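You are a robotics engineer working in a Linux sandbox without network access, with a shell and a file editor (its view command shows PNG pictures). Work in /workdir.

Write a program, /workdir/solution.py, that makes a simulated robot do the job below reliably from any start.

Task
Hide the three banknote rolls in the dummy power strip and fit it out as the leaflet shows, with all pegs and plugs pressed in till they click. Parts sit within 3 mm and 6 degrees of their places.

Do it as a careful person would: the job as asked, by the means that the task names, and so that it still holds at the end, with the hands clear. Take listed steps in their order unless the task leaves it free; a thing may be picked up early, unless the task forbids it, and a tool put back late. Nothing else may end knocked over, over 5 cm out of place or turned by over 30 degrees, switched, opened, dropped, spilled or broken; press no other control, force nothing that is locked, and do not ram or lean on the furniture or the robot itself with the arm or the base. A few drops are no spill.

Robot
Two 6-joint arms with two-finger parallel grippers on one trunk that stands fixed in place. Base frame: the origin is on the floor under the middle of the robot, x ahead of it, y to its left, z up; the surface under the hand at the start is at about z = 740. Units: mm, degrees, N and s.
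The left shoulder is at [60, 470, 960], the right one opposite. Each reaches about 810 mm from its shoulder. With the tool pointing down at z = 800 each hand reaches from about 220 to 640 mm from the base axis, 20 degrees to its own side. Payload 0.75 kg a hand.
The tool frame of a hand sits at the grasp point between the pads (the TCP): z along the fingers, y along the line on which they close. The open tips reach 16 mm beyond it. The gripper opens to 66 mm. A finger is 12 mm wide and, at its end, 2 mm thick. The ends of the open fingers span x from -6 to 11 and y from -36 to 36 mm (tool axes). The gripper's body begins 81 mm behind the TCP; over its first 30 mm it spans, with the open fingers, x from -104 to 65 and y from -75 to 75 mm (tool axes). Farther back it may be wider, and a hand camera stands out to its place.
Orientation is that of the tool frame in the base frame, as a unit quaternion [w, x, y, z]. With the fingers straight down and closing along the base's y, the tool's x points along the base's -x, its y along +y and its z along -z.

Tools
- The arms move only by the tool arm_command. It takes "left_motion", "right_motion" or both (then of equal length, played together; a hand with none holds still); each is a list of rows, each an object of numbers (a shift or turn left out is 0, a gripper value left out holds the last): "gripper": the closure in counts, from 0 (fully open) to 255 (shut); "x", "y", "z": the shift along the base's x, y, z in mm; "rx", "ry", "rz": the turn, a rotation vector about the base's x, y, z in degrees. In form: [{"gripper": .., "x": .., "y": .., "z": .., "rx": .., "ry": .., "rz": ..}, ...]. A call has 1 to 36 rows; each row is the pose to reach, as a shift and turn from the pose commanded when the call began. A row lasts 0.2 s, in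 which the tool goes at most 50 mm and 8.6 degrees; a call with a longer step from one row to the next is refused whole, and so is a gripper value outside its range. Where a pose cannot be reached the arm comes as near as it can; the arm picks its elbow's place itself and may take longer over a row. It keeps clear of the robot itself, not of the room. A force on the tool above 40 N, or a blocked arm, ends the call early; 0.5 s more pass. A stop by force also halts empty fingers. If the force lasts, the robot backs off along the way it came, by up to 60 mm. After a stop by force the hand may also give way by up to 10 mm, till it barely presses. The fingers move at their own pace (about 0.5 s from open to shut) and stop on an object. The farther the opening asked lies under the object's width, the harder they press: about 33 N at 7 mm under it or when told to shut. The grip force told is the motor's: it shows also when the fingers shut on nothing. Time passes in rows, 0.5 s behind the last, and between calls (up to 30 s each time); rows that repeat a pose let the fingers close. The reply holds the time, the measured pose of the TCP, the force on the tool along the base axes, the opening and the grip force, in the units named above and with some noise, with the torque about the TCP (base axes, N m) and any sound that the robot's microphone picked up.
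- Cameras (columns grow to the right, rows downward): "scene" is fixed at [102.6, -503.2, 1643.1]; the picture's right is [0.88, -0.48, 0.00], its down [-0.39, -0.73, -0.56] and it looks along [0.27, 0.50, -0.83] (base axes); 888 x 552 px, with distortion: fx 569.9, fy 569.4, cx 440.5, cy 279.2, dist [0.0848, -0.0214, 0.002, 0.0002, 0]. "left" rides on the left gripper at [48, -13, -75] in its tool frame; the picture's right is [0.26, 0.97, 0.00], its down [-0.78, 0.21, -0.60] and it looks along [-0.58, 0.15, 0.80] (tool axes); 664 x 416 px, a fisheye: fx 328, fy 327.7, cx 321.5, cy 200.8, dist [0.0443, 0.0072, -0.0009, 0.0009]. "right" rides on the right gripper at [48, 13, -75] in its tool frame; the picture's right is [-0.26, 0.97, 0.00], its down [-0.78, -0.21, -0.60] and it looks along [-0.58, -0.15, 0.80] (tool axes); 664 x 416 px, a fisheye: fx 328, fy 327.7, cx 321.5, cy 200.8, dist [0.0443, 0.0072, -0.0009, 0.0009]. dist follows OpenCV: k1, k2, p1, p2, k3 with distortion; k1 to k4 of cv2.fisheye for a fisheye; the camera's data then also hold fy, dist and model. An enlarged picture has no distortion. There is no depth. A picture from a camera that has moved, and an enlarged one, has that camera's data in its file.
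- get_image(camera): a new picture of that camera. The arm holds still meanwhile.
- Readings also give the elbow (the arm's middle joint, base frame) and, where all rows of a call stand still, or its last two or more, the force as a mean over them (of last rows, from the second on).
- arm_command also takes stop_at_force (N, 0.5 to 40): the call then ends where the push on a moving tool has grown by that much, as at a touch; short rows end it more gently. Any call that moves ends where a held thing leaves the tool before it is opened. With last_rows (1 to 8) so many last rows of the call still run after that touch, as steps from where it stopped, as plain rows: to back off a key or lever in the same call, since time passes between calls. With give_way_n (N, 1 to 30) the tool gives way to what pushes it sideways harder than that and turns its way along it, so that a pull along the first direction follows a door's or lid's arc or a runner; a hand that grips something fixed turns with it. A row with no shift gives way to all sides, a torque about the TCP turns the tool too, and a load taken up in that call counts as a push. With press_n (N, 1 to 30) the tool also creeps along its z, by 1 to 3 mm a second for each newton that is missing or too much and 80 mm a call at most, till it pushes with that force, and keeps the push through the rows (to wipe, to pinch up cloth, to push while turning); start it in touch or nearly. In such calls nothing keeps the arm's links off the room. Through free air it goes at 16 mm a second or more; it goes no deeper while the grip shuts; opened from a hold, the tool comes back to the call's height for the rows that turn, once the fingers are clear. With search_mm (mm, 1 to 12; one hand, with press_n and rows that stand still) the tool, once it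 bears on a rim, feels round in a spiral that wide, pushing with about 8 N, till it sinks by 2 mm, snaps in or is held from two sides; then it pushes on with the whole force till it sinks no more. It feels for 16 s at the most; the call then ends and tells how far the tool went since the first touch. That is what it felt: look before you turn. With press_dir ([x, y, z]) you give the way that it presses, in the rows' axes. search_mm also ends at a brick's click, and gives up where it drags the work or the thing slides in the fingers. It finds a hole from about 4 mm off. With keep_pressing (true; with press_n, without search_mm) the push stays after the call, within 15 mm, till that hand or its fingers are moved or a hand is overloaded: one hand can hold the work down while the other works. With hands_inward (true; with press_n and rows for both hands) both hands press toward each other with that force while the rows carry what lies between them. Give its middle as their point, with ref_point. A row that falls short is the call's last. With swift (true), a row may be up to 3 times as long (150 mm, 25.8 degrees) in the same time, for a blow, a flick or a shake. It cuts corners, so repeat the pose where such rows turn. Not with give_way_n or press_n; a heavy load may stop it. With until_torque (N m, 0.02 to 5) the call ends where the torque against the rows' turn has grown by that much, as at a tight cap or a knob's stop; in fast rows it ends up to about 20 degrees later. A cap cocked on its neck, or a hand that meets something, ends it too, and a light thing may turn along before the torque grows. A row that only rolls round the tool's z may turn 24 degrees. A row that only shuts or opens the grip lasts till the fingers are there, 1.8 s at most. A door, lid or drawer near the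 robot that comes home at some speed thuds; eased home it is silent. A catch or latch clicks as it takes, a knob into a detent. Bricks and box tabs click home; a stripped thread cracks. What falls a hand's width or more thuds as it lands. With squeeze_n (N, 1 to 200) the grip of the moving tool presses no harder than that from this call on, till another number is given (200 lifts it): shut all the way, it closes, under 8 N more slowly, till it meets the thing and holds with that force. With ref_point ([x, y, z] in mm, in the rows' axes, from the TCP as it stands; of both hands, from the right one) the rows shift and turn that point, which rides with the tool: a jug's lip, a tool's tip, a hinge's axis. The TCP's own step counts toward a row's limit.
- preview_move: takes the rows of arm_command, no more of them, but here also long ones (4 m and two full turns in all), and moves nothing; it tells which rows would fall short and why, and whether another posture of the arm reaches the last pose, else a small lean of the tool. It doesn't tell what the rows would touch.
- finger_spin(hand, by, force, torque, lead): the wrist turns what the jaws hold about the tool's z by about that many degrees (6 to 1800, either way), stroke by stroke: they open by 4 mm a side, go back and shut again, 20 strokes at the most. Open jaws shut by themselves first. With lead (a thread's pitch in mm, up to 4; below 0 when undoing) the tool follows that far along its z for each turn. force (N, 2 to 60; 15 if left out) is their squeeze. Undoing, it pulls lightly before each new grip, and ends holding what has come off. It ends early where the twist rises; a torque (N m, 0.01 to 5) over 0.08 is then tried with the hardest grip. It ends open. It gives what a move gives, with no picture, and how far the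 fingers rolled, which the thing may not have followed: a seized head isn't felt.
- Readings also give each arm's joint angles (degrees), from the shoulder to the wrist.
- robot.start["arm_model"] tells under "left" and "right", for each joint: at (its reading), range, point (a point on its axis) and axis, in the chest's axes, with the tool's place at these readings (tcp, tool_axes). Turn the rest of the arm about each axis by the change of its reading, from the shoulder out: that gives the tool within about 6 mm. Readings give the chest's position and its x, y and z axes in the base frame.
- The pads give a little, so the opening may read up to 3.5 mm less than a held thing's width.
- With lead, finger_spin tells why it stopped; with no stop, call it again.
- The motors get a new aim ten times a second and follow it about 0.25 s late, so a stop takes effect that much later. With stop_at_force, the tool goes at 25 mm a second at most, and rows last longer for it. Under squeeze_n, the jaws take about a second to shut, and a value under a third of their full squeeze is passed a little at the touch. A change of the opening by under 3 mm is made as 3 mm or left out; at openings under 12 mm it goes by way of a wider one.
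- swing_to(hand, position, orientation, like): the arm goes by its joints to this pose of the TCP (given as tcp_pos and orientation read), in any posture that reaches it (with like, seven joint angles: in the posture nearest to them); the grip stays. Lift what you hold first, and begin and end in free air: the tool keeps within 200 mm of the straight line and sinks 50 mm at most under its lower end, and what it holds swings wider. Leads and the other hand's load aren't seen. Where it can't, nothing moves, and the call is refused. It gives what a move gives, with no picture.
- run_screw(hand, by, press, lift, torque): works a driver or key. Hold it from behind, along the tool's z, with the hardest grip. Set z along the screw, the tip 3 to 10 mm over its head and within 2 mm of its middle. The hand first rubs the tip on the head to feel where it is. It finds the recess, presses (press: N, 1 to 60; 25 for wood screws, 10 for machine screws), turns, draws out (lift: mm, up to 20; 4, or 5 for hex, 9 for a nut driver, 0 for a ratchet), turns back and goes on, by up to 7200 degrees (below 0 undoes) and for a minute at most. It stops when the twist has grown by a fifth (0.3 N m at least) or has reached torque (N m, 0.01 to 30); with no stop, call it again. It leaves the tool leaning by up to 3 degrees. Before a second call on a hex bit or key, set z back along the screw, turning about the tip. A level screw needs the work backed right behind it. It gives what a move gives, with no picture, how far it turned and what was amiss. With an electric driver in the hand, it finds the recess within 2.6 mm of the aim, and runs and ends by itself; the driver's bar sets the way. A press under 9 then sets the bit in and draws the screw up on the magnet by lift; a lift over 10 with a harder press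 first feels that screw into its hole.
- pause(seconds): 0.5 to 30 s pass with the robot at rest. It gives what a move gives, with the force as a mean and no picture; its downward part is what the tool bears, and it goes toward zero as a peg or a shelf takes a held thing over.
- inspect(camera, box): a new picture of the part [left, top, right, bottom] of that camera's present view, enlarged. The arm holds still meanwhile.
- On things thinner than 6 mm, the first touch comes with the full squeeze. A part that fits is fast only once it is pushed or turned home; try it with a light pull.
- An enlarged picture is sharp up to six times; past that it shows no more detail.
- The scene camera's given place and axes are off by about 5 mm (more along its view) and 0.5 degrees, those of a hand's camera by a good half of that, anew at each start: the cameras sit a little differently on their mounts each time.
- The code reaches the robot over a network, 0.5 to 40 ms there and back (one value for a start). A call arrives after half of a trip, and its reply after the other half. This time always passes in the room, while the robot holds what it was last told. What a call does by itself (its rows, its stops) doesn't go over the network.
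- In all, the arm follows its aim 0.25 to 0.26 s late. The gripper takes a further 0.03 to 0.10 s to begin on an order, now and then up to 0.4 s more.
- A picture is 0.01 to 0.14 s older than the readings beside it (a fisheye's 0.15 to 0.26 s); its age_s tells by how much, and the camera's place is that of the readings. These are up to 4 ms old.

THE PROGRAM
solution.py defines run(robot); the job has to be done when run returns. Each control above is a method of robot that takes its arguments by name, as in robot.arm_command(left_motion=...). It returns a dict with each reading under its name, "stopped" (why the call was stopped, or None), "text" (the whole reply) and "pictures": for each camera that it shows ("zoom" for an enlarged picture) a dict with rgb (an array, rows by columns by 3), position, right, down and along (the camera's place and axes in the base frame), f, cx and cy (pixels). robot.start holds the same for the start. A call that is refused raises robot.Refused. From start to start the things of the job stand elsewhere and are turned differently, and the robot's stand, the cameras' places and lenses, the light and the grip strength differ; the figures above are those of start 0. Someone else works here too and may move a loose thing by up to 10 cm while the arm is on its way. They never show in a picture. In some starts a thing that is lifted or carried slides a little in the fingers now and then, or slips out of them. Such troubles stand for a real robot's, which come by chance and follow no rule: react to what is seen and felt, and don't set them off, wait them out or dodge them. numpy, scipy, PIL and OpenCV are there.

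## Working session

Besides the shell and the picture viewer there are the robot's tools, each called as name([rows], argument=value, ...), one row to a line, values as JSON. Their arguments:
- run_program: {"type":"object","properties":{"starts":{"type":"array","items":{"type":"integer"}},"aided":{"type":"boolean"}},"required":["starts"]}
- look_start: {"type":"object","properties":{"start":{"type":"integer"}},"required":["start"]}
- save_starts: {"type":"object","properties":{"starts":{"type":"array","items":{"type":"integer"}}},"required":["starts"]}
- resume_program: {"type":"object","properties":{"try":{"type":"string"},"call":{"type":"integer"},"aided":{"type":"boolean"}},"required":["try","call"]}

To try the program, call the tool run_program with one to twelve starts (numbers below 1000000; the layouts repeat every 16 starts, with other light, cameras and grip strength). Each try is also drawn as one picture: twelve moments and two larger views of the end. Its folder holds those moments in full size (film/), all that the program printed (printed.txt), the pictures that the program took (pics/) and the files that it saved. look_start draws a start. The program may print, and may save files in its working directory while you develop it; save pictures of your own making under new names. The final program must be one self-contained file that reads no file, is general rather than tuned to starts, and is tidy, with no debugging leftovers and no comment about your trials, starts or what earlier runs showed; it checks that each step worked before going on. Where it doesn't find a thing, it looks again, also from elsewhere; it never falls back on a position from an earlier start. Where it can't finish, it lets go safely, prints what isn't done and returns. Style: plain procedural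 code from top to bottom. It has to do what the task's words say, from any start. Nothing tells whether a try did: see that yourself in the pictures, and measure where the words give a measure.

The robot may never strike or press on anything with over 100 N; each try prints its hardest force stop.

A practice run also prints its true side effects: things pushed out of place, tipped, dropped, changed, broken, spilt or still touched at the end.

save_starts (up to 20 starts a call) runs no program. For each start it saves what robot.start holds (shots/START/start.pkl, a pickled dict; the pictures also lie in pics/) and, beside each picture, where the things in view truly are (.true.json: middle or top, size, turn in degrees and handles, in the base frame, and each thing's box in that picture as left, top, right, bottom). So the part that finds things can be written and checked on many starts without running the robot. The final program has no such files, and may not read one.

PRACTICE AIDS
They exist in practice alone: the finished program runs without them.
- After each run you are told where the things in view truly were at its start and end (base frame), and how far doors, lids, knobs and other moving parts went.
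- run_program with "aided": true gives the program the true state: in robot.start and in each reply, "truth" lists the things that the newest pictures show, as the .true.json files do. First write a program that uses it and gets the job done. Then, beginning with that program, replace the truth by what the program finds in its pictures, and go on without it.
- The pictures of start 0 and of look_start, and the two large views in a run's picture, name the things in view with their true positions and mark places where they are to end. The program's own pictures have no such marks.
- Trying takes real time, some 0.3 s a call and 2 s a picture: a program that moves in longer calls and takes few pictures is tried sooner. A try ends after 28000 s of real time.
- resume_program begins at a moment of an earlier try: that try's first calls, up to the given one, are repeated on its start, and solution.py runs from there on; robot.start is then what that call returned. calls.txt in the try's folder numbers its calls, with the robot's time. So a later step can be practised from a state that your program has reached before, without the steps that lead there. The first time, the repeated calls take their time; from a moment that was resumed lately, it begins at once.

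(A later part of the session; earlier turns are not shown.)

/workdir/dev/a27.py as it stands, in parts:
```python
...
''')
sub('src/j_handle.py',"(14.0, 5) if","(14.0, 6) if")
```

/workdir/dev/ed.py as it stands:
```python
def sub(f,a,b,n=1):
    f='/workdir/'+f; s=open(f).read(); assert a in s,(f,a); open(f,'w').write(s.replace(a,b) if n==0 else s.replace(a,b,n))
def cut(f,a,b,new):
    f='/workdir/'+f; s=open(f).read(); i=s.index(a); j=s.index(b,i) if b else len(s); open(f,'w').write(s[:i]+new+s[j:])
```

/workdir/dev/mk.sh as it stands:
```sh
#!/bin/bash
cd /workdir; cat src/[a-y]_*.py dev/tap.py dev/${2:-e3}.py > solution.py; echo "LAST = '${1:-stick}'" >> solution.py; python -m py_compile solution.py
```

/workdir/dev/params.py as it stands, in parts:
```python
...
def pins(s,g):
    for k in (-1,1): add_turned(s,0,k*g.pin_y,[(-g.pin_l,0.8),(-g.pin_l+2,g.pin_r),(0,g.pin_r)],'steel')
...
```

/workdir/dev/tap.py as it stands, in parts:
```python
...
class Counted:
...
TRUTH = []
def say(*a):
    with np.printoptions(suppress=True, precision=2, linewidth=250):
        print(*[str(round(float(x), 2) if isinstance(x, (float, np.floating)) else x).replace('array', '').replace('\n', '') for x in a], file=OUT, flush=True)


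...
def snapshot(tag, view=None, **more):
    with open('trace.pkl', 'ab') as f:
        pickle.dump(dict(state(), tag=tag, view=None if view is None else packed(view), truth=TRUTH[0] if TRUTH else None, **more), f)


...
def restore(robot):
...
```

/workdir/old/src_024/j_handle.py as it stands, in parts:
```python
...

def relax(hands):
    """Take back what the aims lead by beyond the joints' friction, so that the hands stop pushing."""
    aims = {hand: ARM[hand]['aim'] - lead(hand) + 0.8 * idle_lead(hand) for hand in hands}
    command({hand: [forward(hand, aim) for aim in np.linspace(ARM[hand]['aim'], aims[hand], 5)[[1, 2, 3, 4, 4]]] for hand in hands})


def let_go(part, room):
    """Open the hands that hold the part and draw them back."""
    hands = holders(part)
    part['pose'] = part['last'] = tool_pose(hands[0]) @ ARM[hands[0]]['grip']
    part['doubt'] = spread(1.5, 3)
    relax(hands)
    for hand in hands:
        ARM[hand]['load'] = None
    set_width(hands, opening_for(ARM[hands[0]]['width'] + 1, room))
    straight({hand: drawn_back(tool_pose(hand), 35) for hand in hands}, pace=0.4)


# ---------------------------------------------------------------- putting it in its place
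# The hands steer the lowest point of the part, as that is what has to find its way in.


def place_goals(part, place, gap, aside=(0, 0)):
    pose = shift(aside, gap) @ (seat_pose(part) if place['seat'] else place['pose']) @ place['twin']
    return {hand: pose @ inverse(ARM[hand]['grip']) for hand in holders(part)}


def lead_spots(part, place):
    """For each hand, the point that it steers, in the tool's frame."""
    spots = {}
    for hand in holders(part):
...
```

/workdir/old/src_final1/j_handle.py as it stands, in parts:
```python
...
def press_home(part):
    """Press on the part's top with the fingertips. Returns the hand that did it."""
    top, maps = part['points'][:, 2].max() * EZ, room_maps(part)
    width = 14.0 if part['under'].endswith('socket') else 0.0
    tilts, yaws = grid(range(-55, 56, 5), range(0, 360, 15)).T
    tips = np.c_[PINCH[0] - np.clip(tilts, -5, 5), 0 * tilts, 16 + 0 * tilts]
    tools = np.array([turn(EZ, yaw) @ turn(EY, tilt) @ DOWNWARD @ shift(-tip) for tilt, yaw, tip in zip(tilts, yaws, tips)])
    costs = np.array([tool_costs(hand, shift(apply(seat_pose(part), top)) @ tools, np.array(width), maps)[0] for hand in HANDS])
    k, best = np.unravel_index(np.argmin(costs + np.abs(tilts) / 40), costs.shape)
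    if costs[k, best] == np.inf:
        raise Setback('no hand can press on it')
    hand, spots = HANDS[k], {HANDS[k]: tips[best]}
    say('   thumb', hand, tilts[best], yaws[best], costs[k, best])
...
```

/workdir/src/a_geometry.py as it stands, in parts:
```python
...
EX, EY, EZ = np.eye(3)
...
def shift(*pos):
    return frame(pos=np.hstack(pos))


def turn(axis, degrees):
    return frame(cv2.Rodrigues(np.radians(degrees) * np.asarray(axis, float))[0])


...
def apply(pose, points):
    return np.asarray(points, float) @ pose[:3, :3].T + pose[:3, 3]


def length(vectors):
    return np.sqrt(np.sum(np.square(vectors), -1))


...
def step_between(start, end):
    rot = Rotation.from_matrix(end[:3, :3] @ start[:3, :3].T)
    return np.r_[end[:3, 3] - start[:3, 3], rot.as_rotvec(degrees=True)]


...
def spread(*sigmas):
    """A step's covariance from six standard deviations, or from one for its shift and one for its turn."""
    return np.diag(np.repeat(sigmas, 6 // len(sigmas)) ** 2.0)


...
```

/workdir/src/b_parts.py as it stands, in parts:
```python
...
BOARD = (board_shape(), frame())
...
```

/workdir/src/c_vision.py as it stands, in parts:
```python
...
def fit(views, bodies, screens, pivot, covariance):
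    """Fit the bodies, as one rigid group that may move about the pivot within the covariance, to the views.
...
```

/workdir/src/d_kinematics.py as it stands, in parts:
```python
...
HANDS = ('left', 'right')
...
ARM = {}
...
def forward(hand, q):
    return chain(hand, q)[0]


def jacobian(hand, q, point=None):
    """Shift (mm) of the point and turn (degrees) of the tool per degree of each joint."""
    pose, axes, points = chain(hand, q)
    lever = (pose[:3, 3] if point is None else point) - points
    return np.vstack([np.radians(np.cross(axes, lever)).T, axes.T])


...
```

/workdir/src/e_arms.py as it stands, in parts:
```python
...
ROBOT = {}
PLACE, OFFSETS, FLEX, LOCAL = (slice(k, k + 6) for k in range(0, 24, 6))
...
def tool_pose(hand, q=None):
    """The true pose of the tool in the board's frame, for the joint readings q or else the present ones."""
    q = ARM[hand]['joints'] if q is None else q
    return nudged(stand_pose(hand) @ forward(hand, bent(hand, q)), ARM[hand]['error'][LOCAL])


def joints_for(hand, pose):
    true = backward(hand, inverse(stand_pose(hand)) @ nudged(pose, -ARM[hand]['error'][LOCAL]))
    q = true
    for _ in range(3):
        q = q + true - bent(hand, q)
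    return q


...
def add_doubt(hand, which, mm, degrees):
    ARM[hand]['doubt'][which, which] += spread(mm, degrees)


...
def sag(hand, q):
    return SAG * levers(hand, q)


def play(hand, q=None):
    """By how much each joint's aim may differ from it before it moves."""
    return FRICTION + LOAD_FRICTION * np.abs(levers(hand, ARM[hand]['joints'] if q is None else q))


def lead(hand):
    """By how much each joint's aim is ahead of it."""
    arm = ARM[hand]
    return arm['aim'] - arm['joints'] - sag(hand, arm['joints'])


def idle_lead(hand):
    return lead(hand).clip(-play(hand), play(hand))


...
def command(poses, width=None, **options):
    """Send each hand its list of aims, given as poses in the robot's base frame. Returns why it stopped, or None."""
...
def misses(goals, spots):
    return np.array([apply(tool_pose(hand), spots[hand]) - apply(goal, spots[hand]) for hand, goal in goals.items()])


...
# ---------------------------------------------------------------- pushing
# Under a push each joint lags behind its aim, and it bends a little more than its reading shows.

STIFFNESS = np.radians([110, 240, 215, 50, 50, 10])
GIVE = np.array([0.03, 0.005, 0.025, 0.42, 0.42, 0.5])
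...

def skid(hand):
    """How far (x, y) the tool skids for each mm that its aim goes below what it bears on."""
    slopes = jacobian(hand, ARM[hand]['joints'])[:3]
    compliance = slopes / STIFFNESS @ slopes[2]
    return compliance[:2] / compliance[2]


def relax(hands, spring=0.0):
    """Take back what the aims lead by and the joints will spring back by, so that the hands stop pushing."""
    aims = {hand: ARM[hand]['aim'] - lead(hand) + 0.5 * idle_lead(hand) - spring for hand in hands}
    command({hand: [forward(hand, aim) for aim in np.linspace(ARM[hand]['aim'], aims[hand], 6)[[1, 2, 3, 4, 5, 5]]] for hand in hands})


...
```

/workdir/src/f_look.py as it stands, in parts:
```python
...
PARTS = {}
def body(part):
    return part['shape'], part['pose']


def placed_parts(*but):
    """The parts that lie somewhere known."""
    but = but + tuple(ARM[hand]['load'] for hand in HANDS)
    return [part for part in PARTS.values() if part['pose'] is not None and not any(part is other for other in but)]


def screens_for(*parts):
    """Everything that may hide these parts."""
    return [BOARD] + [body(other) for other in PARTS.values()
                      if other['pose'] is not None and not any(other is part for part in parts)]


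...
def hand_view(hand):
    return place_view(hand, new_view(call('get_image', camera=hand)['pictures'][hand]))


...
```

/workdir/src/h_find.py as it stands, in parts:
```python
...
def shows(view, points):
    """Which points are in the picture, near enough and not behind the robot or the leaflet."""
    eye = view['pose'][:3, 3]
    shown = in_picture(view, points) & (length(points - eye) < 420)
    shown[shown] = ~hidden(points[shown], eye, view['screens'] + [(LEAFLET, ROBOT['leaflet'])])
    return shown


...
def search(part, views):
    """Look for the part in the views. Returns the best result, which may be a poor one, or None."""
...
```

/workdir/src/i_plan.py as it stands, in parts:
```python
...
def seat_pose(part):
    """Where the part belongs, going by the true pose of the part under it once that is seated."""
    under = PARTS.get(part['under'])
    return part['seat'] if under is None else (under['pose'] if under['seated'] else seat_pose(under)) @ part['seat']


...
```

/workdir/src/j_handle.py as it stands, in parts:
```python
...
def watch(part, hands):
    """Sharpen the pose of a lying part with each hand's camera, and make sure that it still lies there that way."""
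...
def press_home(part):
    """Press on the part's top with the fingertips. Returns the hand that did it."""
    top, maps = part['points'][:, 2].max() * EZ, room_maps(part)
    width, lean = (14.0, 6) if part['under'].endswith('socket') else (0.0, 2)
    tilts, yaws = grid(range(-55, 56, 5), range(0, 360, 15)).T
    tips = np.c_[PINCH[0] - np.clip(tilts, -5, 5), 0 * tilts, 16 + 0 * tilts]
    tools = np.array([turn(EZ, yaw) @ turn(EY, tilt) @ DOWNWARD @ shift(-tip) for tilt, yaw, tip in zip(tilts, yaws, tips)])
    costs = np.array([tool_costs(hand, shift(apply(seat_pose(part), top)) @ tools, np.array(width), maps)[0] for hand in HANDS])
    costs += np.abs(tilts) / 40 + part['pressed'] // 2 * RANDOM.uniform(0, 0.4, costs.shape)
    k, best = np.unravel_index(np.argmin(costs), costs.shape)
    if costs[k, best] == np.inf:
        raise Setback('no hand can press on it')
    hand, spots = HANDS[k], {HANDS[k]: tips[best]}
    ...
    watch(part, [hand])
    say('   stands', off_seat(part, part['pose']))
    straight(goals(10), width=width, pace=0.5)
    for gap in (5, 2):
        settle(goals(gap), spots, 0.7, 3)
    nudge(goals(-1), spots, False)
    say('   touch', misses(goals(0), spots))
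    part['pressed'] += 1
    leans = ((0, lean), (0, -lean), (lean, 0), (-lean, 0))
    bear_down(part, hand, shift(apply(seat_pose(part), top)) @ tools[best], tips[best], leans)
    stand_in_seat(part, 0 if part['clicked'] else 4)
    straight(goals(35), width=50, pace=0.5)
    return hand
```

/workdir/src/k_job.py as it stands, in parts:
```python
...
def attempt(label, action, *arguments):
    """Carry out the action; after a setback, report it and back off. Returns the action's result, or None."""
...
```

```bash
cd /workdir/dev; grep -v "  over\|  width \|   found\|   grip\|settle" ../runs/036_start9/log.txt | sed 's/  */ /g' | cut -c1-200 | tail -46
```

```text
 there repeller 0.9 0.87
 there repeller 0.89 0.85
 miss 0.93 [([ 0.77, 0.32, 0.6 , -0.01, -0.34, 0.04])]
 widths [38.9] 40
 place True 8 0.0
 there repeller 1.0 0.96
 off seat [-0.62 0.34 10.54 -1.85 -1.71 -0.16] 1
TRUTH [('blue socket insert', [578.0, -7.0, 795.0], 0), ('mosquito repeller', [577.0, -6.0, 825.0], 2)] 0
 close repeller 1.02 0.99
 off seat [-0.59 0.61 11.95 0.35 0.07 0.37] 1
 thumb right -35.0 45.0 1.35
 there repeller 0.81 0.91
 stands [-0.57 0.68 12.05 0.42 0.03 0.17]
 touch [[0.59 0.52 1.35]]
 push 4 (0, 0) before: read [22.61 22.04 1.15 -0.34 0.3 -0.01] off [ 0.03 6.98 13.4 ] [ 0.63 -1.27 0.19]
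 push 8 (0, 0) before: read [12.34 12.34 -1.22 0.35 -0.24 0.01] off [-3.9 -0.15 12.07] [-0.32 0.59 0.07]
 push 12 (0, 0) before: read [-15.44 -11.7 9.92 0.22 0.1 0.02] off [-1.39 1.43 9.28] [0.15 0.23 0.05]
 push 15 (0, 0) before: read [ 5.48 8.34 13.13 0.51 -0.34 -0.04] off [-1.82 1.18 9.26] [0.25 0.2 0.09]
 push 18 (0, 0) before: read [-7.11 -3.4 16.65 0.46 -0.36 -0.03] off [-2.18 0.71 9.58] [ 0.04 0.3 -0.1 ]
 push 20 (0, 0) before: read [-12.04 -6.94 19.81 0.46 -0.31 -0.09] off [-1.67 0.99 10.14] [ 0.23 0.25 -0.09]
 last read [-4.26 -0.02 22.66 0.65 -0.23 -0.07]
 there repeller 0.8 0.93
 off seat [-0.93 -0.93 5.48 4.62 -0.11 -0.7 ] 2
TRUTH [('blue socket insert', [576.0, -8.0, 795.0], 0), ('mosquito repeller', [576.0, -10.0, 819.0], 6)] 0
 close repeller 0.92 1.0
 off seat [-0.89 -0.85 4.56 7.66 -0.29 0.2 ] 2
 thumb right -35.0 45.0 1.37
 there repeller 0.9 0.9
 stands [-0.76 -0.58 5.37 6.72 -1.26 0.39]
 touch [[0.49 0.21 2.37]]
 push 4 (0, 0) before: read [-5.63 -5.89 5.33 -0.25 0.35 0.04] off [-0.92 -3.85 7.53] [ 0. 0. -0.33]
 push 8 (0, 0) before: read [-16.34 -15.14 5.3 0.15 -0.13 -0.02] off [-0.69 -0.79 7.55] [0.03 0.15 0.04]
 push 12 (0, 0) before: read [-10.23 -10.27 9.68 0.39 -0.17 0.03] off [-0.61 -0.63 7.86] [-0.1 0.15 -0.02]
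 push 15 (0, 0) before: read [-4.83 -5.69 14.03 0.33 -0.06 -0.09] off [-1.04 -1.51 5.03] [-0.47 0.34 0.14]
 push 18 (0, 0) before: read [23.04 19.85 21.57 -0.18 0.29 0.03] off [-0.07 -1.16 4.86] [ 0.03 0.05 -0.02]
 push 20 (0, 0) before: read [ 2.38 0.65 20.2 -0.16 0.28 -0.04] off [-0.23 -1.47 5.73] [-0.31 0.17 -0.18]
 #1130 arm_command stopped in row 5 (right hand): the force on the tool passed its limit at 40 N (the readings are from after the stop); the commanded pose is now the measured one []
 push 22 (0, 0) before: read [24.36 20.78 27.37 -0.23 0.31 -0.01] off [-0.23 -1.49 5.72] [-0.31 0.17 -0.18]
 #1131 arm_command stopped in row 5 (right hand): the force on the tool passed its limit at 40 N (the readings are from after the stop); the commanded pose is now the measured one []
 push 25 (0, 0) before: read [24.37 22.39 19.94 -0.2 0.15 0.04] off [-0.24 -1.51 5.7 ] [-0.32 0.17 -0.18]
 push 28 (0, 0) before: read [16.47 15.35 25.56 0.54 -0.44 0. ] off [-6.74 -6.04 5.9 ] [-1.15 1.5 -0.07]
 last read [16.47 15.35 25.56 0.54 -0.44 0. ]
 #1133 arm_command stopped in row 2 (right hand): the force on the tool passed its limit at 40 N (the readings are from after the stop); the commanded pose is now the measured one []
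 there repeller 0.47 0.92
 off seat [-0.42 0.39 0.62 3.37 -1.39 -0.71] 3
TRUTH [('blue socket insert', [577.0, -9.0, 795.0], 0), ('mosquito repeller', [577.0, -10.0, 814.0], 2)] 0
```

```bash
cd /workdir; ls runs/02[0-4]*/rows.pkl; for f in runs/02[0-4]*/rows.pkl; do d=$(dirname $f); echo $d; grep "^goal\|^('touch', [01]\|^([01]" $d/log.txt | sed 's/  */ /g' | cut -c1-260 | head -20; done
```

```text
runs/021_start1/rows.pkl
runs/021_start1
goal 0.03414070414419397 [28.76 48.3 75.68 1.9 32.28 -2.34] [ 0.33 -0.18 -0.93]
('touch', 1) w [22.06 -5.91 21.52 0.05 1.1 0. ] lead [ 0.47 1.29 1.29 -0.15 -0.28 0. ] off [ 7.77 -0.6 10.3 ] [-2.88 -4.06 2.07] seen [-0.01 0.35 0.29 0.09 0.12 0.15] 0.9
(1, 8, None) w [-1.5 4.32 25.17 -0.38 0.25 0.25] lead [ 0.15 2.62 1. -0.11 0.5 -0.95] off [-5.97 3.21 7.36] [0.52 1.5 0.82] seen [10.26 -0.41 1.76 0.81 0.28 0.15] 0.65
(1, 16, None) w [ 3.25 1.6 35.23 -0.38 0.55 0.2 ] lead [ 0.13 4.05 2.09 -0.48 0.81 -1.16] off [-8.21 3.8 6.41] [0.68 2.35 1.03] seen [14.11 -3.67 0.57 0.04 0.11 -0.93] 0.81
(1, 22, 'stopped in row 4 (le') w [-3.9 1.6 -0.5 -0.05 -0.18 0. ] lead [0. 1.35 0.28 0. 0. 0. ] off [-8.37 4.35 7.21] [0.67 2.45 1.17] seen [14.29 -4.2 -0.18 0.15 0.2 -0.88] 0.78
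('touch', 0.4) w [18.76 -6.05 16.52 0. 1. 0. ] lead [ 0.36 1.7 0.67 -0.1 0.03 -0.04] off [ 4.84 -1.23 9.52] [-2.15 -2.4 0.62] seen [ 5.98 -6.32 -3.09 0.3 -0.9 0.28] 0.78
(0.4, 8, None) w [-0.66 2.94 19.44 -0.46 0.07 0.17] lead [ 0.06 2.71 0.69 0.48 1.19 -1.08] off [-3.43 0.87 7.9 ] [ 0.11 -0.03 0.55] seen [14.4 -8.85 -3.63 -0.21 -0.84 -0.99] 0.85
(0.4, 16, None) w [ 1.85 1.4 27.96 -0.54 0.05 0.12] lead [-0.08 4.14 1.37 0.48 1.53 -1.3 ] off [-4.2 1.52 7.52] [0.1 0.42 0.69] seen [10.97 -4.62 -0.37 1.67 -0.5 1.45] 0.65
(0.4, 22, None) w [ 5.86 -1.19 36.01 -0.62 0.31 0.08] lead [-0.13 5.01 2.1 0.02 1.92 -0.76] off [-4.31 1.49 7.11] [-0. 0.56 0.53] seen [12.85 -1.62 -1.43 0.27 -0.5 -0.54] 0.65
('touch', 0) w [ 21.6 -12.9 2.51 0.12 0.4 0.26] lead [-0.42 -0.63 0.51 -0.02 0.31 -0.86] off [ 1.06 -4.05 7.14] [-2.03 -2.58 0.1 ] seen [ 9.48 -3.65 -0.4 0.13 0.02 -0.57] 0.82
(0, 8, None) w [-1.25 0.04 19.6 -0.29 0.13 0.21] lead [-0.3 2.44 0.77 -1.08 0.99 -0.17] off [-5.29 -1.3 5.06] [-0.8 0.27 0.65] seen [13.37 -3.51 0.99 0.72 0.15 -0.21] 0.72
(0, 16, None) w [-7.95 3.8 34.29 -0.32 0.5 0.3 ] lead [-0.41 4.04 1.01 -0.37 1.12 -0.96] off [-4.86 -0.46 4.09] [-0.47 0.17 0.65] seen [16. -7.22 -0.47 -0.32 -0. -1.78] 0.85
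(0, 22, 'stopped in row 4 (le') w [-1.6 0.2 4.8 0.12 0.03 -0.03] lead [0. 1.31 0.27 0. 0. 0. ] off [-5.33 -0.46 4.98] [-0.43 0.22 0.57] seen [13.48 -3. 0.8 0.95 0.16 -0.01] 0.7
goal inf [ 51.33 35.05 110.64 96.74 2.29 -103.49] [ 0.29 -0.5 -0.82]
```

```bash
cd /workdir; sed -n '/^def hand_view/,/^def observe/p' src/f_look.py
```

```text
def hand_view(hand):
    return place_view(hand, new_view(call('get_image', camera=hand)['pictures'][hand]))


def hand_doubt(hand, point):
    slopes = error_slopes(hand, point)
    return slopes @ ARM[hand]['doubt'] @ slopes.T


def correct_hand(hand, pivot, step, information, covariance):
    """Take the hand's share of a fitted step; the covariance is that of the hand and the fitted bodies together."""
    arm = ARM[hand]
    gain = arm['doubt'] @ error_slopes(hand, pivot).T
    weights = np.linalg.solve(covariance + 1e-9 * np.eye(6), step)
    pose = inverse(motion(pivot, hand_doubt(hand, pivot) @ weights)) @ tool_pose(hand)
    arm['error'] = arm['error'] - gain @ weights
    arm['error'][LOCAL] += step_between(tool_pose(hand), pose)
    arm['doubt'] = arm['doubt'] - gain @ information @ np.linalg.inv(np.eye(6) + covariance @ information) @ gain.T


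def take_bearings(hand, view, *but):
    """Correct the hand's pose by the board and the seated parts in the view. Returns the share that matched."""
    known = [part for part in placed_parts(*but) if part['seated']]
    bodies, pivot, best = [BOARD] + [body(part) for part in known], tool_pose(hand)[:3, 3], None
    for mm, degrees in ((0, 0), (4, 1)):
        covariance = hand_doubt(hand, pivot) + spread(mm, degrees)
        step, information, count, share = fit([view], bodies, screens_for(*known)[1:], pivot, covariance)
        if best is None or share > best[0] + 0.15:
            best = share, step, information, covariance, mm, degrees
        if share > 0.55 or count < 60:
            break
    share, step, information, covariance, mm, degrees = best
    if share > 0.35 and count > 25:
        add_doubt(hand, LOCAL, mm, degrees)
        correct_hand(hand, pivot, step, tempered(information), covariance)
        place_view(hand, view)
    return share


def look(hand, *but):
    view = hand_view(hand)
    take_bearings(hand, view, *but)
    view['doubt'] = hand_doubt(hand, apply(view['pose'], (0, 0, 150)))
    return view


def observe(part, view):
```

```bash
cd /workdir/dev; cat > e12.py <<'EOF'


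TURN = [0]


def truth_now():
    return [(t['centre'], t.get('tilt')) for t in (TRUTH[0]['things'] if isinstance(TRUTH[0], dict) else TRUTH[0]) if 'repeller' in t['name'] or 'blue socket' in t['name']]


def measure(part, hand, spot, torques):
    view = hand_view(hand)
    known = [p for p in placed_parts(part) if p['seated']]
    pivot = apply(tool_pose(hand), spot)
    step, information, count, share = fit([view], [BOARD] + [body(p) for p in known], screens_for(*known)[1:], pivot, spread(3, 1))
    q = ARM[hand]['joints']
    model = step_between(tool_pose(hand, q) @ shift(spot), tool_pose(hand, q - GIVE * torques) @ shift(spot))
    say('        seen', -step, 'model', model, 'share', share, 'truth', truth_now(), 'lead', lead(hand) * STIFFNESS, 'want', torques)
    snapshot('push', view, hand=hand, name=part['name'], torques=torques, spot=spot)


def bear_down(part, hand, goal, spot, leans=()):
    TURN[0] += 1
    if TURN[0] == 1:
        return
    give = GIVE * 0.5
    pushes = [(0, 0, force) for force in (4, 8, 12, 15, 18, 20, 22, 24)] + [(0, y, 24) for y in (4, 4, -4, -4)]
    if TURN[0] == 2:
        pushes, goal = pushes[:6], shift(0, -4, 0) @ goal
    clicked, q, torques, trim = part['clicked'], ARM[hand]['joints'], np.zeros(6), np.zeros(6)
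    measure(part, hand, spot, torques)
    for x, y, force in pushes:
        miss = apply(tool_pose(hand, q), spot) - apply(goal, spot)
        say('   push', force, (x, y), 'before: read', ARM[hand]['wrench'] * [1, 1, 1, .001, .001, .001], 'off', miss, step_between(goal, tool_pose(hand, q))[3:])
        if miss[2] < -7 or length(miss[:2]) > 9:
            break
        target = shift(0.5 * x, 0.5 * y, miss[2]) @ goal
        trim = np.clip(trim + 0.6 * torques.any() * (joints_for(hand, target) - q), -2, 2)
        torques = np.degrees((x, y, -force) @ jacobian(hand, q, apply(forward(hand, q), spot))[:3]) / 1000
        wanted = joints_for(hand, shift(0, 0, -1) @ target) + give * torques
        aim = wanted + trim + play(hand) * np.tanh((wanted - ARM[hand]['joints']) / 0.12)
        aims = np.linspace(ARM[hand]['aim'], aim + sag(hand, q) + torques / STIFFNESS, 4)[[1, 2, 3, 3, 3, 3]]
        if not command({hand: [forward(hand, p) for p in aims]}):
            q = ARM[hand]['joints'] - give * torques
        measure(part, hand, spot, torques)
    say('   last read', ARM[hand]['wrench'] * [1, 1, 1, .001, .001, .001])
    relax([hand], give * torques + 0.5 * idle_lead(hand))
    measure(part, hand, spot, 0 * torques)
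    for side in HANDS:
        add_doubt(side, PLACE, 1, 0.1)


def run(robot):
    robot = Counted(robot)
    restore(robot)
    ROBOT.setdefault('setbacks', 0)
    part = PARTS['repeller']
    for k in range(3):
        if k == 2 and part['seated']:
            ROBOT['work'] = part
            watch(part, [press_home(part)])
        else:
            attempt('x', advance, part, True)
        say('TRUTH', truth_now(), part['clicked'])
EOF
./mk.sh resume e12 && echo ok
```

```text
ok
```

resume_program(try="028_start9", call=1050, aided=true)

```text
start 9: the program ran to its end; ended at 1985 s after 108 calls; force stops 0; side effects: none; picture: runs/037_start9/film.png
truly, at the start (base frame, mm): blue banknote roll middle [618.0, 345.0, 759.0], turned 0.0 degrees; blue banknote roll middle [558.0, 345.0, 759.0], turned 0.0 degrees; blue banknote roll middle [498.0, 345.0, 759.0], turned 0.0 degrees; socket deck middle [485.0, 100.0, 756.0], turned -90.0 degrees; switch insert middle [394.0, 374.0, 762.0], turned 6.0 degrees; red socket insert middle [538.0, 480.0, 760.0], turned 60.0 degrees; yellow socket insert middle [762.0, 402.0, 752.0], turned -134.0 degrees; green socket insert middle [384.0, 474.0, 760.0], turned 3.0 degrees; blue socket insert middle [416.0, 308.0, 760.0], turned 88.0 degrees; face frame middle [393.0, 100.0, 754.0], turned -90.0 degrees; locking peg middle [452.0, -300.0, 757.0], turned 160.0 degrees; locking peg middle [518.0, -251.0, 757.0], turned 81.0 degrees; phone charger middle [689.0, -214.0, 753.0], turned -10.0 degrees; mains adaptor middle [632.0, -280.0, 764.0], turned 54.0 degrees; night light middle [598.0, -93.0, 769.0], turned -175.0 degrees; mosquito repeller middle [348.0, -263.0, 768.0], turned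 175.0 degrees
truly, at the end (base frame, mm): socket deck middle [577.0, 99.0, 782.0], turned -90.0 degrees; switch insert middle [576.0, 206.0, 797.0], turned 90.0 degrees; red socket insert middle [577.0, 153.0, 795.0], turned -90.0 degrees; yellow socket insert middle [576.0, 99.0, 795.0], turned 90.0 degrees; green socket insert middle [577.0, 44.0, 795.0], turned -90.0 degrees; blue socket insert middle [577.0, -10.0, 795.0], turned -90.0 degrees; face frame middle [577.0, 99.0, 796.0], turned -90.0 degrees; locking peg middle [577.0, 247.0, 791.0], turned 109.0 degrees; locking peg middle [577.0, -49.0, 792.0], turned -119.0 degrees; phone charger middle [577.0, 153.0, 819.0], turned -90.0 degrees; mains adaptor middle [576.0, 100.0, 822.0], turned 90.0 degrees; night light middle [577.0, 44.0, 819.0], turned -90.0 degrees; mosquito repeller middle [577.0, -10.0, 813.0], turned -90.0 degrees; usb lamp middle [408.0, -265.0, 778.0], turned -90.0 degrees; dummy power strip middle [577.0, 99.0, 763.0], turned -90.0 degrees; brown parts board middle [503.0, 100.0, 761.0], turned -90.0 degrees
```

```bash
cd /workdir/dev; grep -v "  over\|  width \|   found\|   grip\|settle" ../runs/037_start9/log.txt | sed 's/  */ /g; s/: the force on.*measured one//; s/\.0\([],]\)/\1/g' | cut -c1-270 | tail -58
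```

```text
 there repeller 0.81 0.92
 stands [-0.44 0.6 11.72 0.22 0.22 -0.36]
 touch [[ 0.11 -0.06 1.56]]
 seen [ 0.16 0.51 0.14 0.13 -0.22 -0.04] model [0. 0. 0. 0. 0. 0.] share 0.78 truth [([577, -7, 795], 0), ([577, -6, 825], 0)] lead [ 0.23 7.03 1.51 -0.11 -0.06 0.02] want [0. 0. 0. 0. 0. 0.]
 push 4 (0, 0) before: read [ 5.38 4.37 5.64 -0.27 0.36 0.03] off [-0.22 4.43 13.27] [ 0.24 -0.08 -0.2 ]
 seen [ 0.53 0.9 0.26 0.16 -0.19 -0.02] model [ 0.63 0.51 0.84 0.16 -0.19 -0.01] share 0.76 truth [([577, -7, 795], 0), ([576, -9, 824], 5)] lead [-0.58 -3.88 5.23 -0.05 -0.54 -0.07] want [0. 2.78 1.64 0. 0.46 0. ]
 push 8 (0, 0) before: read [22.9 21.58 -1.2 0.04 0.15 -0.06] off [-2.4 0.84 12.57] [-0.12 0.61 -0.01]
 seen [ 0.78 -0.49 0.94 0.1 0.27 0.08] model [ 1.23 1.01 1.64 0.32 -0.36 -0.02] share 0.7 truth [([577, -7, 795], 0), ([576, -10, 821], 8)] lead [-0.52 3.55 4.77 -0.4 -0.32 -0.03] want [ 0. 5.53 3.26 -0.01 0.89 0. ]
 push 12 (0, 0) before: read [12.88 13.41 5.23 0.06 0.27 -0.04] off [-3.22 -1.11 9.62] [-0.46 0.7 0.17]
 seen [ 0.57 0.8 0.43 0.15 -0.03 0.05] model [ 1.83 1.5 2.48 0.47 -0.54 -0.03] share 0.77 truth [([577, -8, 795], 0), ([576, -9, 817], 6)] lead [-0.48 14.63 2.63 -0.3 0.37 -0.05] want [ 0. 8.27 4.88 -0.01 1.33 0. ]
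 push 15 (0, 0) before: read [-0.76 0.41 14.18 -0.09 0.46 0.02] off [-1.09 0.01 5.98] [ 0.02 0.28 -0.28]
 seen [ 0.52 1.12 0.17 0.24 -0.35 0.01] model [ 2.34 1.89 3.12 0.59 -0.69 -0.05] share 0.75 truth [([577, -8, 795], 0), ([576, -9, 815], 6)] lead [-0.48 16.61 5.6 -0.5 0.23 -0.03] want [ 0. 10.37 6.12 -0.01 1.69 0. ]
 push 18 (0, 0) before: read [-9.03 -6.4 16.21 0.41 -0.24 -0.03] off [-1.7 0.4 4.46] [-0.01 0.38 0.24]
 seen [ 0.49 1.42 0.39 0.15 -0.18 0.02] model [ 2.78 2.28 3.76 0.72 -0.82 -0.05] share 0.76 truth [([577, -8, 795], 0), ([576, -9, 814], 5)] lead [-0.47 18.58 8.05 -0.66 0.59 -0.04] want [ 0. 12.44 7.34 -0.03 2.02 0. ]
 push 20 (0, 0) before: read [19.74 19.33 23.79 0.05 0.52 -0.01] off [-1.19 0.45 3.83] [ 0.18 0.28 -0.26]
 seen [ 0.8 1.23 0.07 0.2 -0.16 0.06] model [ 3.11 2.54 4.19 0.8 -0.92 -0.06] share 0.74 truth [([577, -8, 795], 0), ([576, -9, 814], 5)] lead [-0.65 21.44 5.9 -0.65 0.8 -0.14] want [ 0. 13.83 8.17 -0.02 2.26 0. ]
 last read [-14.19 -10.26 20.01 0.69 -0.23 -0.11]
 seen [1.12 1.36 0.18 0.15 0.07 0.11] model [0. 0. 0. 0. 0. 0.] share 0.74 truth [([577, -8, 795], 0), ([576, -9, 814], 4)] lead [ 0.15 -0.44 0.8 -0.29 -0.5 0.04] want [ 0. 0. 0. -0. 0. 0.]
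 there repeller 0.51 0.91
 off seat [-0.29 0.56 0.56 3.8 -0.67 -0.35] 2
TRUTH [([576, -7, 795], 0), ([576, -8, 814], 4)] 0
 close repeller 0.93 0.99
 off seat [-0.92 -0.21 0.49 3.34 1.2 -1.21] 2
 thumb right -40.0 30.0 1.43
 there repeller 0.73 0.94
 stands [-1.03 0.01 1.17 3.72 0.23 -0.95]
 touch [[0.92 0.03 2.29]]
 seen [-0.03 -0.04 0.04 0.05 -0.14 0. ] model [0. 0. 0. 0. 0. 0.] share 0.73 truth [([576, -7, 795], 0), ([576, -8, 814], 4)] lead [ 0.41 7.18 -1.47 -0.08 -0.05 0.03] want [0. 0. 0. 0. 0. 0.]
 push 4 (0, 0) before: read [-7.9 -8.87 4.03 -0.26 0.31 -0.13] off [-0. -1.89 3.39] [-0.33 0.32 -0.12]
 seen [-0.36 0.03 0.48 0.06 -0.17 0. ] model [ 0.58 0.56 0.9 0.13 -0.21 0.07] share 0.73 truth [([576, -7, 795], 0), ([576, -8, 814], 4)] lead [ 0.27 7.74 3.8 0.18 -0.06 0.01] want [0. 2.77 1.66 0.15 0.46 0. ]
 push 8 (0, 0) before: read [ 1.52 0.55 8.66 -0.03 0.03 0.01] off [ 0.17 -0.92 2.85] [-0.18 0.06 -0.17]
 seen [ 0.02 0.21 0.46 0.08 -0.06 0.06] model [ 1.16 1.13 1.81 0.27 -0.41 0.13] share 0.73 truth [([576, -7, 795], 0), ([575, -8, 814], 4)] lead [-0.07 10.05 4.4 0.6 0.35 -0.09] want [0. 5.55 3.32 0.31 0.92 0. ]
 push 12 (0, 0) before: read [ 0.05 -0.68 10.09 0.5 -0.34 0.14] off [-1.01 -0.36 2.58] [-0.06 0.15 -0.17]
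 seen [ 0.22 0.03 0.34 0.14 -0.02 0.11] model [ 1.74 1.68 2.72 0.4 -0.62 0.2 ] share 0.72 truth [([576, -8, 795], 0), ([575, -8, 814], 4)] lead [-0.16 15.56 2.53 0.44 0.78 -0.06] want [0. 8.31 4.98 0.46 1.38 0. ]
 push 15 (0, 0) before: read [-4.27 -3.84 14.95 0.19 -0.07 0.02] off [-0.58 -0.46 2.88] [ 0.06 0.22 -0.06]
 seen [-0.03 0.44 0.54 0.07 -0.03 0.01] model [ 2.18 2.12 3.41 0.51 -0.78 0.24] share 0.73 truth [([576, -8, 795], 0), ([575, -9, 814], 4)] lead [ 0.16 17.78 3.57 0.23 1.21 0.02] want [ 0. 10.4 6.23 0.56 1.74 0. ]
 push 18 (0, 0) before: read [ 1.96 1.69 17.63 0.3 -0.1 -0.01] off [-0.44 -0.37 3.11] [0.04 0.14 0.01]
 seen [-0.13 0.66 0.6 0.05 -0.13 -0.05] model [ 2.61 2.56 4.09 0.61 -0.93 0.3 ] share 0.71 truth [([576, -8, 795], 0), ([575, -9, 813], 3)] lead [ 0.17 20.03 4.31 0.4 1.68 -0.05] want [ 0. 12.48 7.47 0.68 2.09 0. ]
 push 20 (0, 0) before: read [ 7.8 6.5 21.06 0.38 -0.02 -0.02] off [-0.29 -0.5 3.21] [ 0.17 0.18 -0.29]
 seen [-0.01 0.81 0.49 0.01 0.13 0.03] model [ 2.9 2.83 4.54 0.68 -1.04 0.33] share 0.73 truth [([576, -9, 795], 1), ([575, -9, 813], 4)] lead [ 0.14 21.67 5.03 0.54 1.7 -0.11] want [ 0. 13.86 8.3 0.76 2.32 0. ]
 push 22 (0, 0) before: read [-4.65 -5.37 20.72 0.67 -0.49 0.1 ] off [-0.34 -0.63 3.7 ] [-0.03 0.15 -0.16]
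 seen [-0.02 0.78 0.68 0.01 0.08 0.04] model [ 3.2 3.09 5. 0.74 -1.14 0.36] share 0.72 truth [([576, -9, 795], 1), ([575, -9, 813], 4)] lead [ 0.18 22.96 6.27 0.54 1.81 -0.08] want [ 0. 15.25 9.13 0.84 2.55 0. ]
 push 24 (0, 0) before: read [14.46 14.36 25.25 0.11 0.13 -0.21] off [-0.37 -0.71 3.74] [-0.05 0.17 -0.03]
 seen [-0.39 1.16 0.62 -0. -0.11 -0.05] model [ 3.48 3.39 5.45 0.81 -1.25 0.39] share 0.72 truth [([576, -9, 795], 1), ([575, -10, 813], 3)] lead [ 0.29 24.88 6.32 0.54 2.03 -0.03] want [ 0. 16.63 9.96 0.91 2.78 0. ]
 push 24 (0, 4) before: read [13.41 12.36 27.45 0.23 0.14 -0.08] off [-0.21 -0.73 3.94] [-0.03 0.1 -0.09]
 #1147 arm_command None ['heard: snap']
 seen [0.24 0.65 0.53 0.03 0.11 0.05] model [ 3.76 1.81 4.8 0.49 -1.16 0.31] share 0.71 truth [([576, -9, 795], 0), ([575, -9, 813], 2)] lead [ 2.68 24.65 5.57 1.26 1.08 0.01] want [ 2.06 16.29 9.26 1.26 2.14 0.03]
 push 24 (0, 4) before: read [ 6.78 -1.89 27.06 -0.21 0.18 -0.19] off [0.1 0.27 2.99] [-0.77 0.24 -0.13]
 seen [ 0.44 0.97 0.56 -0.04 0.22 0.06] model [ 3.75 1.73 4.78 0.46 -1.16 0.32] share 0.74 truth [([576, -9, 795], 1), ([575, -9, 813], 3)] lead [ 2.33 15.16 7.46 1.5 0.6 0.05] want [ 2.06 16.31 9.24 1.32 2.08 0.04]
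 push 24 (0, -4) before: read [22.93 16.14 18.68 -0.31 -0.05 -0.07] off [-0.81 0.04 3.39] [-0.54 0.09 0.07]
 seen [0.36 1.27 0.82 0.01 0.07 0.01] model [ 3.33 4.88 6.02 1.11 -1.34 0.46] share 0.71 truth [([576, -10, 795], 2), ([575, -11, 813], 4)] lead [-2.09 15.62 8.53 -0.15 1.4 -0.02] want [-2.06 16.98 10.66 0.59 3.4 -0.03]
 push 24 (0, -4) before: read [18.01 23.95 17.47 0.66 -0.37 0.12] off [-2.99 -5.3 3.85] [ 0.09 0.99 -0.35]
 seen [-0.23 1.77 0.92 -0.01 -0.07 -0.05] model [ 3.2 4.98 6.01 1.14 -1.31 0.47] share 0.7 truth [([576, -10, 795], 0), ([576, -10, 812], 2)] lead [-1.44 27.87 3.78 -0.13 1.43 -0.09] want [-2.05 16.86 10.62 0.51 3.4 -0.03]
 last read [-18.2 -14.39 27.19 0.8 -0.15 0.1 ]
 seen [ 0.57 0.55 0.77 0.08 0.11 -0.03] model [0. 0. 0. 0. 0. 0.] share 0.7 truth [([577, -10, 795], 0), ([577, -10, 813], 1)] lead [-0.08 -0.41 0.09 0.25 -0.39 -0.01] want [-0. 0. 0. 0. 0. -0.]
 there repeller 0.55 0.89
 off seat [ 0.1 -0.24 -0.67 0.4 0.14 -0.38] 3
TRUTH [([577, -10, 795], 0), ([577, -10, 813], 1)] 1
```

```bash
cd /workdir/dev; cat > t20.py <<'EOF'
import glob,re
import numpy as np
for f in sorted(glob.glob('/workdir/runs/0[23][089]_start*/log.txt')):
    if not re.search(r'/0(28|29|30)_',f): continue
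    seqs=[]
    for l in open(f):
        if ' push ' in l:
            fz=float(l.split()[1]); off=[float(x) for x in l.split('off [')[1].split(']')[0].split()]
            if fz==0: seqs.append([])
            seqs[-1].append((fz,off[2]))
    sl=[(b[1]-a[1])/(b[0]-a[0]) for s in seqs for a,b in zip(s,s[1:]) if a[0]>=8 and b[0]-a[0]>1.5]
    print(f.split('/')[-2],len(sl),np.percentile(sl,[50,75]).round(2),end=' | ')
EOF
python t20.py; grep -n "GIVE" ../src/*.py | cut -c1-160
```

```text
028_start11 29 [-0.29 -0.07] | 028_start12 33 [-0.08  0.11] | ../src/e_arms.py:262:GIVE = np.array([0.03, 0.005, 0.025, 0.42, 0.42, 0.5])
../src/e_arms.py:296:            wanted = joints_for(hand, shift(0, 0, miss[2] - 1) @ goal) + GIVE * torques
../src/e_arms.py:299:            aim = q + GIVE * torques + (torques / STIFFNESS).clip(-play(hand), play(hand))
../src/e_arms.py:302:            q = ARM[hand]['joints'] - GIVE * torques
../src/e_arms.py:306:    relax([hand], GIVE * torques + 0.5 * idle_lead(hand))Traceback (most recent call last):
  File "/workdir/dev/t20.py", line 12, in <module>
    print(f.split('/')[-2],len(sl),np.percentile(sl,[50,75]).round(2),end=' | ')
                                   ~~~~~~~~~~~~~^^^^^^^^^^^^
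    return _quantile_unchecked(
        a, q, axis, out, overwrite_input, method, keepdims, weights)
    return _ureduce(a,
                    func=_quantile_ureduce_func,
    ...<5 lines>...
                    overwrite_input=overwrite_input,
                    method=method)
    r = func(a, **kwargs)
    result = _quantile(arr,
                       quantiles=q,
    ...<2 lines>...
                       out=out,
                       weights=wgt)
    slices_having_nans = np.isnan(arr[-1, ...])
                                  ~~~^^^^^^^^^
IndexError: index -1 is out of bounds for axis 0 with size 0
```

```bash
cd /workdir/dev; sed -i "s/    print(f.split.*/    if sl: print(f.split('\/')[-2][4:],len(sl),np.percentile(sl,[75,90,100]).round(2),end=' | ')/" t20.py; python t20.py; echo; grep -h -B5 -m3 "off seat" ../runs/028_start12/log.txt | head -0; for r in 028_start12 029_start25 030_start31; do echo $r; grep " push \|stopped" ../runs/$r/log.txt | sed 's/trim.*//; s/  */ /g' | grep -B6 -m2 "stopped" | cut -c1-130; done
```

```text
start11 29 [-0.07 -0.01  0.06] | start12 33 [0.11 0.23 0.28] | start14 63 [0.14 0.21 0.42] | start15 22 [-0.18 -0.04 -0.01] | start5 27 [0.04 0.1  0.17] | start6 18 [-0.19  0.01  0.14] | start7 29 [0.07 0.14 0.18] | start8 39 [0.07 0.11 0.28] | start9 36 [0.11 0.17 0.26] | start16 22 [-0.16  0.07  0.21] | start17 24 [-0.18  0.05  0.22] | start18 26 [-0.13  0.02  0.11] | start19 24 [-0.01  0.1   0.13] | start20 23 [-0.01  0.08  0.18] | start21 20 [-0.09  0.08  0.15] | start22 35 [0.05 0.12 0.18] | start24 35 [0.1  0.12 0.28] | start25 33 [0.11 0.14 0.17] | start26 22 [-0.09  0.07  0.23] | start29 25 [0.04 0.16 0.25] | start23 23 [-0.09  0.08  0.22] | start27 23 [0.05 0.14 0.24] | start28 20 [0.   0.15 0.17] | start31 29 [0.05 0.1  0.17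] | start33 18 [-0.18 -0.04  0.01] | start46 21 [-0.15  0.13  0.17] | 
028_start12
 push 15.0 read [ -8.65 -13.85 21.39 0.03 -0.04 -0.01] off [0.56 0.74 5.67] [ 0.15 -0.18 0.01] 
 push 18.0 read [14.12 27.97 9.7 0.44 -0.28 0.12] off [-0.93 -0.91 6.45] [ 0.16 0.11 -0.03] 
 push 20.0 read [ -6.89 -13.34 25.6 0.56 -0.12 0.14] off [-0.77 -1.01 6.85] [-0.1 0.22 -0.17] 
 push 22.0 read [-5.54 -9.71 27.08 0.51 -0.19 0.08] off [-0.46 -0.53 7.41] [-0.03 0.19 -0.25] 
 push 24.0 read [-1.49 -0.45 28.15 0.15 -0.15 0.01] off [-0.21 -0.35 7.73] [-0.1 0.08 0.2 ] 
 push 26.0 read [-4.02 -7.69 29.29 0.81 -0.47 0.22] off [-0.29 -0.34 8.2 ] [-0.18 0.13 -0.03] 
 #609 arm_command stopped in row 5 (right hand): the force on the tool passed its limit at 40 N (the readings are from after the s
--
 push 15.0 read [-8.44 1.75 19.66 0.36 0.22 0.19] off [-0.74 1.33 11.35] [-0.12 -0.11 0.46] 
 push 18.0 read [12.02 9.31 18.57 0.3 0.31 0.35] off [-0.47 -0.14 7.02] [-0.45 -0.35 -0.18] 
 push 20.0 read [-15.02 -0.3 27.25 0.14 -0.1 -0.18] off [-0.27 0.43 7.11] [ 0.17 -0.1 0.2 ] 
 push 22.0 read [-2.19 3.69 26.79 0.38 0.36 0.24] off [-0.41 0.33 5.84] [-0.17 -0.02 0.04] 
 push 24.0 read [-7.16 2.57 32.28 0.1 0.01 -0.01] off [-0.39 0.49 5.68] [-0.08 -0.14 0.12] 
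 push 26.0 read [-6.22 3.26 34.5 0.25 0.2 0.08] off [-0.48 0.74 6.08] [ 0.04 -0.04 0.02] 
 #717 arm_command stopped in row 9 (right hand): the force on the tool passed its limit at 40 N (the readings are from after the s
029_start25
 push 15.0 read [-0.96 2.04 18.33 -0.23 0.18 0.31] off [0.69 1.02 8.98] [-0.08 0.2 0.22] 
 push 18.0 read [ 17.18 -10.14 17.61 -0.37 -0.37 0.68] off [0.38 1.76 7.66] [ 0.1 -0.23 0.28] 
 push 20.0 read [-10.28 5.82 20.5 -0.47 -0.54 1.01] off [0.55 1.72 7.88] [ 0.26 0.12 -0.04] 
 push 22.0 read [ 24.21 -12.06 21.93 -0.06 -0.03 0. ] off [0.65 2.19 5.66] [ 0.22 -0.35 -0.3 ] 
 push 24.0 read [-7.12 7.27 26.09 -0.37 -0.17 0.35] off [0.81 1.84 5.94] [ 0.12 -0.21 0.08] 
 push 26.0 read [-11.82 8.89 26.63 -0.44 -0.66 0.71] off [0.8 1.57 6.29] [ 0.22 -0.01 -0.09] 
 #1057 arm_command stopped in row 4 (left hand): the force on the tool passed its limit at 40 N (the readings are from after the s
--
 push 12.0 read [-6.57 6.05 13.6 -0.06 -0.23 0.02] off [-0.41 1.19 2. ] [ 0.2 0.13 -0.07] 
 push 15.0 read [12.99 -9.1 21.13 0.33 0.22 -0.02] off [0.27 0.53 2.46] [ 0.07 0. -0.07] 
 push 18.0 read [ 5.42 -2.31 18.91 -0.34 -0.49 0.01] off [-0.07 1.14 2.9 ] [ 0.21 0.11 -0.05] 
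 push 20.0 read [12.2 -7.63 23.24 -0.2 -0.45 -0.03] off [-0.17 1.08 3.12] [ 0.18 0. -0.06] 
 push 22.0 read [-10.35 9.25 21.04 -0.24 -0.56 -0.02] off [-0.48 1. 3.37] [ 0.21 0.11 -0.07] 
 push 24.0 read [-3.84 4.6 25.55 -0.05 -0.43 -0.02] off [-0.39 0.72 3.58] [ 0.18 0.05 -0.11] 
 #1083 arm_command stopped in row 5 (left hand): the force on the tool passed its limit at 40 N (the readings are from after the s
030_start31
 #550 arm_command stopped in row 2 (left hand): the force on the tool passed its limit at 41 N (the readings are from after the st
 #730 arm_command stopped in row 2 (left hand): the force on the tool passed its limit at 47 N (the readings are from after the st
```

```bash
cd /workdir/dev; cat > a29.py <<'EOF'
from ed import *
cut('src/e_arms.py',"GIVE = np.array(","def skid(",'''# For each push: its force, and to which side it leans.
PUSHES = ((4, 0), (8, 0), (12, 0), (15, 0), (18, 0), (20, 0), (21, 1), (22, -1), (23, 1), (24, -1), (25, 0), (26, 1), (27, -1),
          (28, 0), (30, 0))


''')
sub('src/e_arms.py',"# Under a push each joint lags behind its aim, and it bends a little more than its reading shows.","# Under a push each joint lags behind its aim, by its torque over its stiffness (N m per degree).")
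cut('src/e_arms.py',"def relax(",None,'''def relax(hands):
    """Take back what the aims lead by, so that the hands stop pushing."""
    aims = {hand: ARM[hand]['aim'] - lead(hand) + 0.5 * idle_lead(hand) for hand in hands}
    command({hand: [forward(hand, aim) for aim in np.linspace(ARM[hand]['aim'], aims[hand], 6)[[1, 2, 3, 4, 5, 5]]] for hand in hands})


def bear_down(part, hand, goal, spot):
    """Push a spot of the tool down toward its goal, harder and harder until the part clicks.

    The aims make up for the lag, so that the tool keeps its place and its turn. The harder pushes lean to either side
    in turn, which rights a plug that stands cocked on its pins.
    """
    lean = (4 if part['under'].endswith('socket') else 1.5) * (-1) ** part['pressed'] * EY
    clicked, torques, trim = part['clicked'], np.zeros(6), np.zeros(6)
    for force, side in PUSHES:
        q, miss = ARM[hand]['joints'], misses({hand: goal}, {hand: spot})[0]
        say('   push', force, side * lean[1], 'before: read', ARM[hand]['wrench'][:3], 'off', miss, step_between(goal, tool_pose(hand))[3:])
        if part['clicked'] > clicked or miss[2] < -7 or length(miss[:2]) > 9:
            break
        level = shift(side * lean / 2 + miss[2] * EZ) @ goal
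        trim = np.clip(trim + 0.6 * torques.any() * (joints_for(hand, level) - q), -2, 2)
        torques = np.degrees((side * lean - force * EZ) @ jacobian(hand, q, apply(forward(hand, q), spot))[:3]) / 1000
        wanted = joints_for(hand, shift(-EZ) @ level)
        aim = wanted + trim + sag(hand, q) + torques / STIFFNESS + play(hand) * np.tanh((wanted - q) / 0.12)
        if command({hand: [forward(hand, p) for p in np.linspace(ARM[hand]['aim'], aim, 4)[[1, 2, 3, 3, 3, 3]]]}):
            break
    relax([hand])
    for side in HANDS:
        add_doubt(side, PLACE, 1, 0.1)
''')
sub('src/j_handle.py',"""    width, lean = (14.0, 6) if part['under'].endswith('socket') else (0.0, 2)
""","""    width = 14.0 if part['under'].endswith('socket') else 0.0
""")
sub('src/j_handle.py',"""    leans = ((0, lean), (0, -lean), (lean, 0), (-lean, 0))
    bear_down(part, hand, shift(apply(seat_pose(part), top)) @ tools[best], tips[best], leans)
""","""    bear_down(part, hand, shift(apply(seat_pose(part), top)) @ tools[best], tips[best])
""")
sub('src/e_arms.py',"""    for side in HANDS:
        add_doubt(side, PLACE, 1, 0.1)""","""    for other in HANDS:
        add_doubt(other, PLACE, 1, 0.1)""")
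EOF
python a29.py && grep -n "def shift" -A6 ../src/a_geometry.py; grep -n "'under'\|new_part(" ../src/b_parts.py | cut -c1-170; sed -n '/^# -* pushing/,$p' ../src/e_arms.py | head -14
```

```text
28:def shift(*pos):
29-    return frame(pos=np.hstack(pos))
30-
31-
32-def turn(axis, degrees):
33-    return frame(cv2.Rodrigues(np.radians(degrees) * np.asarray(axis, float))[0])
34-
200:def new_part(name, shape, colours, rests, sites, folds, seat, under, depth, drop=0.0, clicks=False, homes=()):
213:            'twins': np.array([turn(EZ, 360 * k / folds) for k in range(folds)]), 'seat': seat, 'under': under,
229:        parts.append(new_part('roll %d' % (k + 1), roll_shape(), ['note'], [(90, 0), (0, 0)],
232:    parts.append(new_part('deck', deck_shape(), ['grey'], [(0, 0)], [], 2, shift(0, 0, BASE_TOP - 4.3), None, 4.3,
235:        parts.append(new_part(colour + ' socket' if k else 'switch', insert_shape(colour), [colour] + ['red'] * (k == 0),
238:    parts.append(new_part('frame', face_frame_shape(), ['white'], [(0, 0)], [], 2, shift(0, 0, 16), 'deck', 17.1,
242:        parts.append(new_part(name, peg_shape(), ['black'], [(90, 0), (78, 0), (180, 0)], peg_sites, 36,
250:        parts.append(new_part(name, plug_shape(name), [colour], rests, sites, 2, shift(0, 0, 23.5), socket + ' socket', 19, 1,
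253:    parts.append(new_part('stick', stick_shape(), ['purple'], lying, stick_sites, 2, shift(0, 0, 42), 'charger', 11, 1, True,
# ---------------------------------------------------------------- pushing
# Under a push each joint lags behind its aim, by its torque over its stiffness (N m per degree).

STIFFNESS = np.radians([110, 240, 215, 50, 50, 10])
# For each push: its force, and to which side it leans.
PUSHES = ((4, 0), (8, 0), (12, 0), (15, 0), (18, 0), (20, 0), (21, 1), (22, -1), (23, 1), (24, -1), (25, 0), (26, 1), (27, -1),
          (28, 0), (30, 0))


def skid(hand):
    """How far (x, y) the tool skids for each mm that its aim goes below what it bears on."""
    slopes = jacobian(hand, ARM[hand]['joints'])[:3]
    compliance = slopes / STIFFNESS @ slopes[2]
    return compliance[:2] / compliance[2]
```

```bash
cd /workdir/dev; ./mk.sh resume e9 && echo ok
```

```text
ok
```

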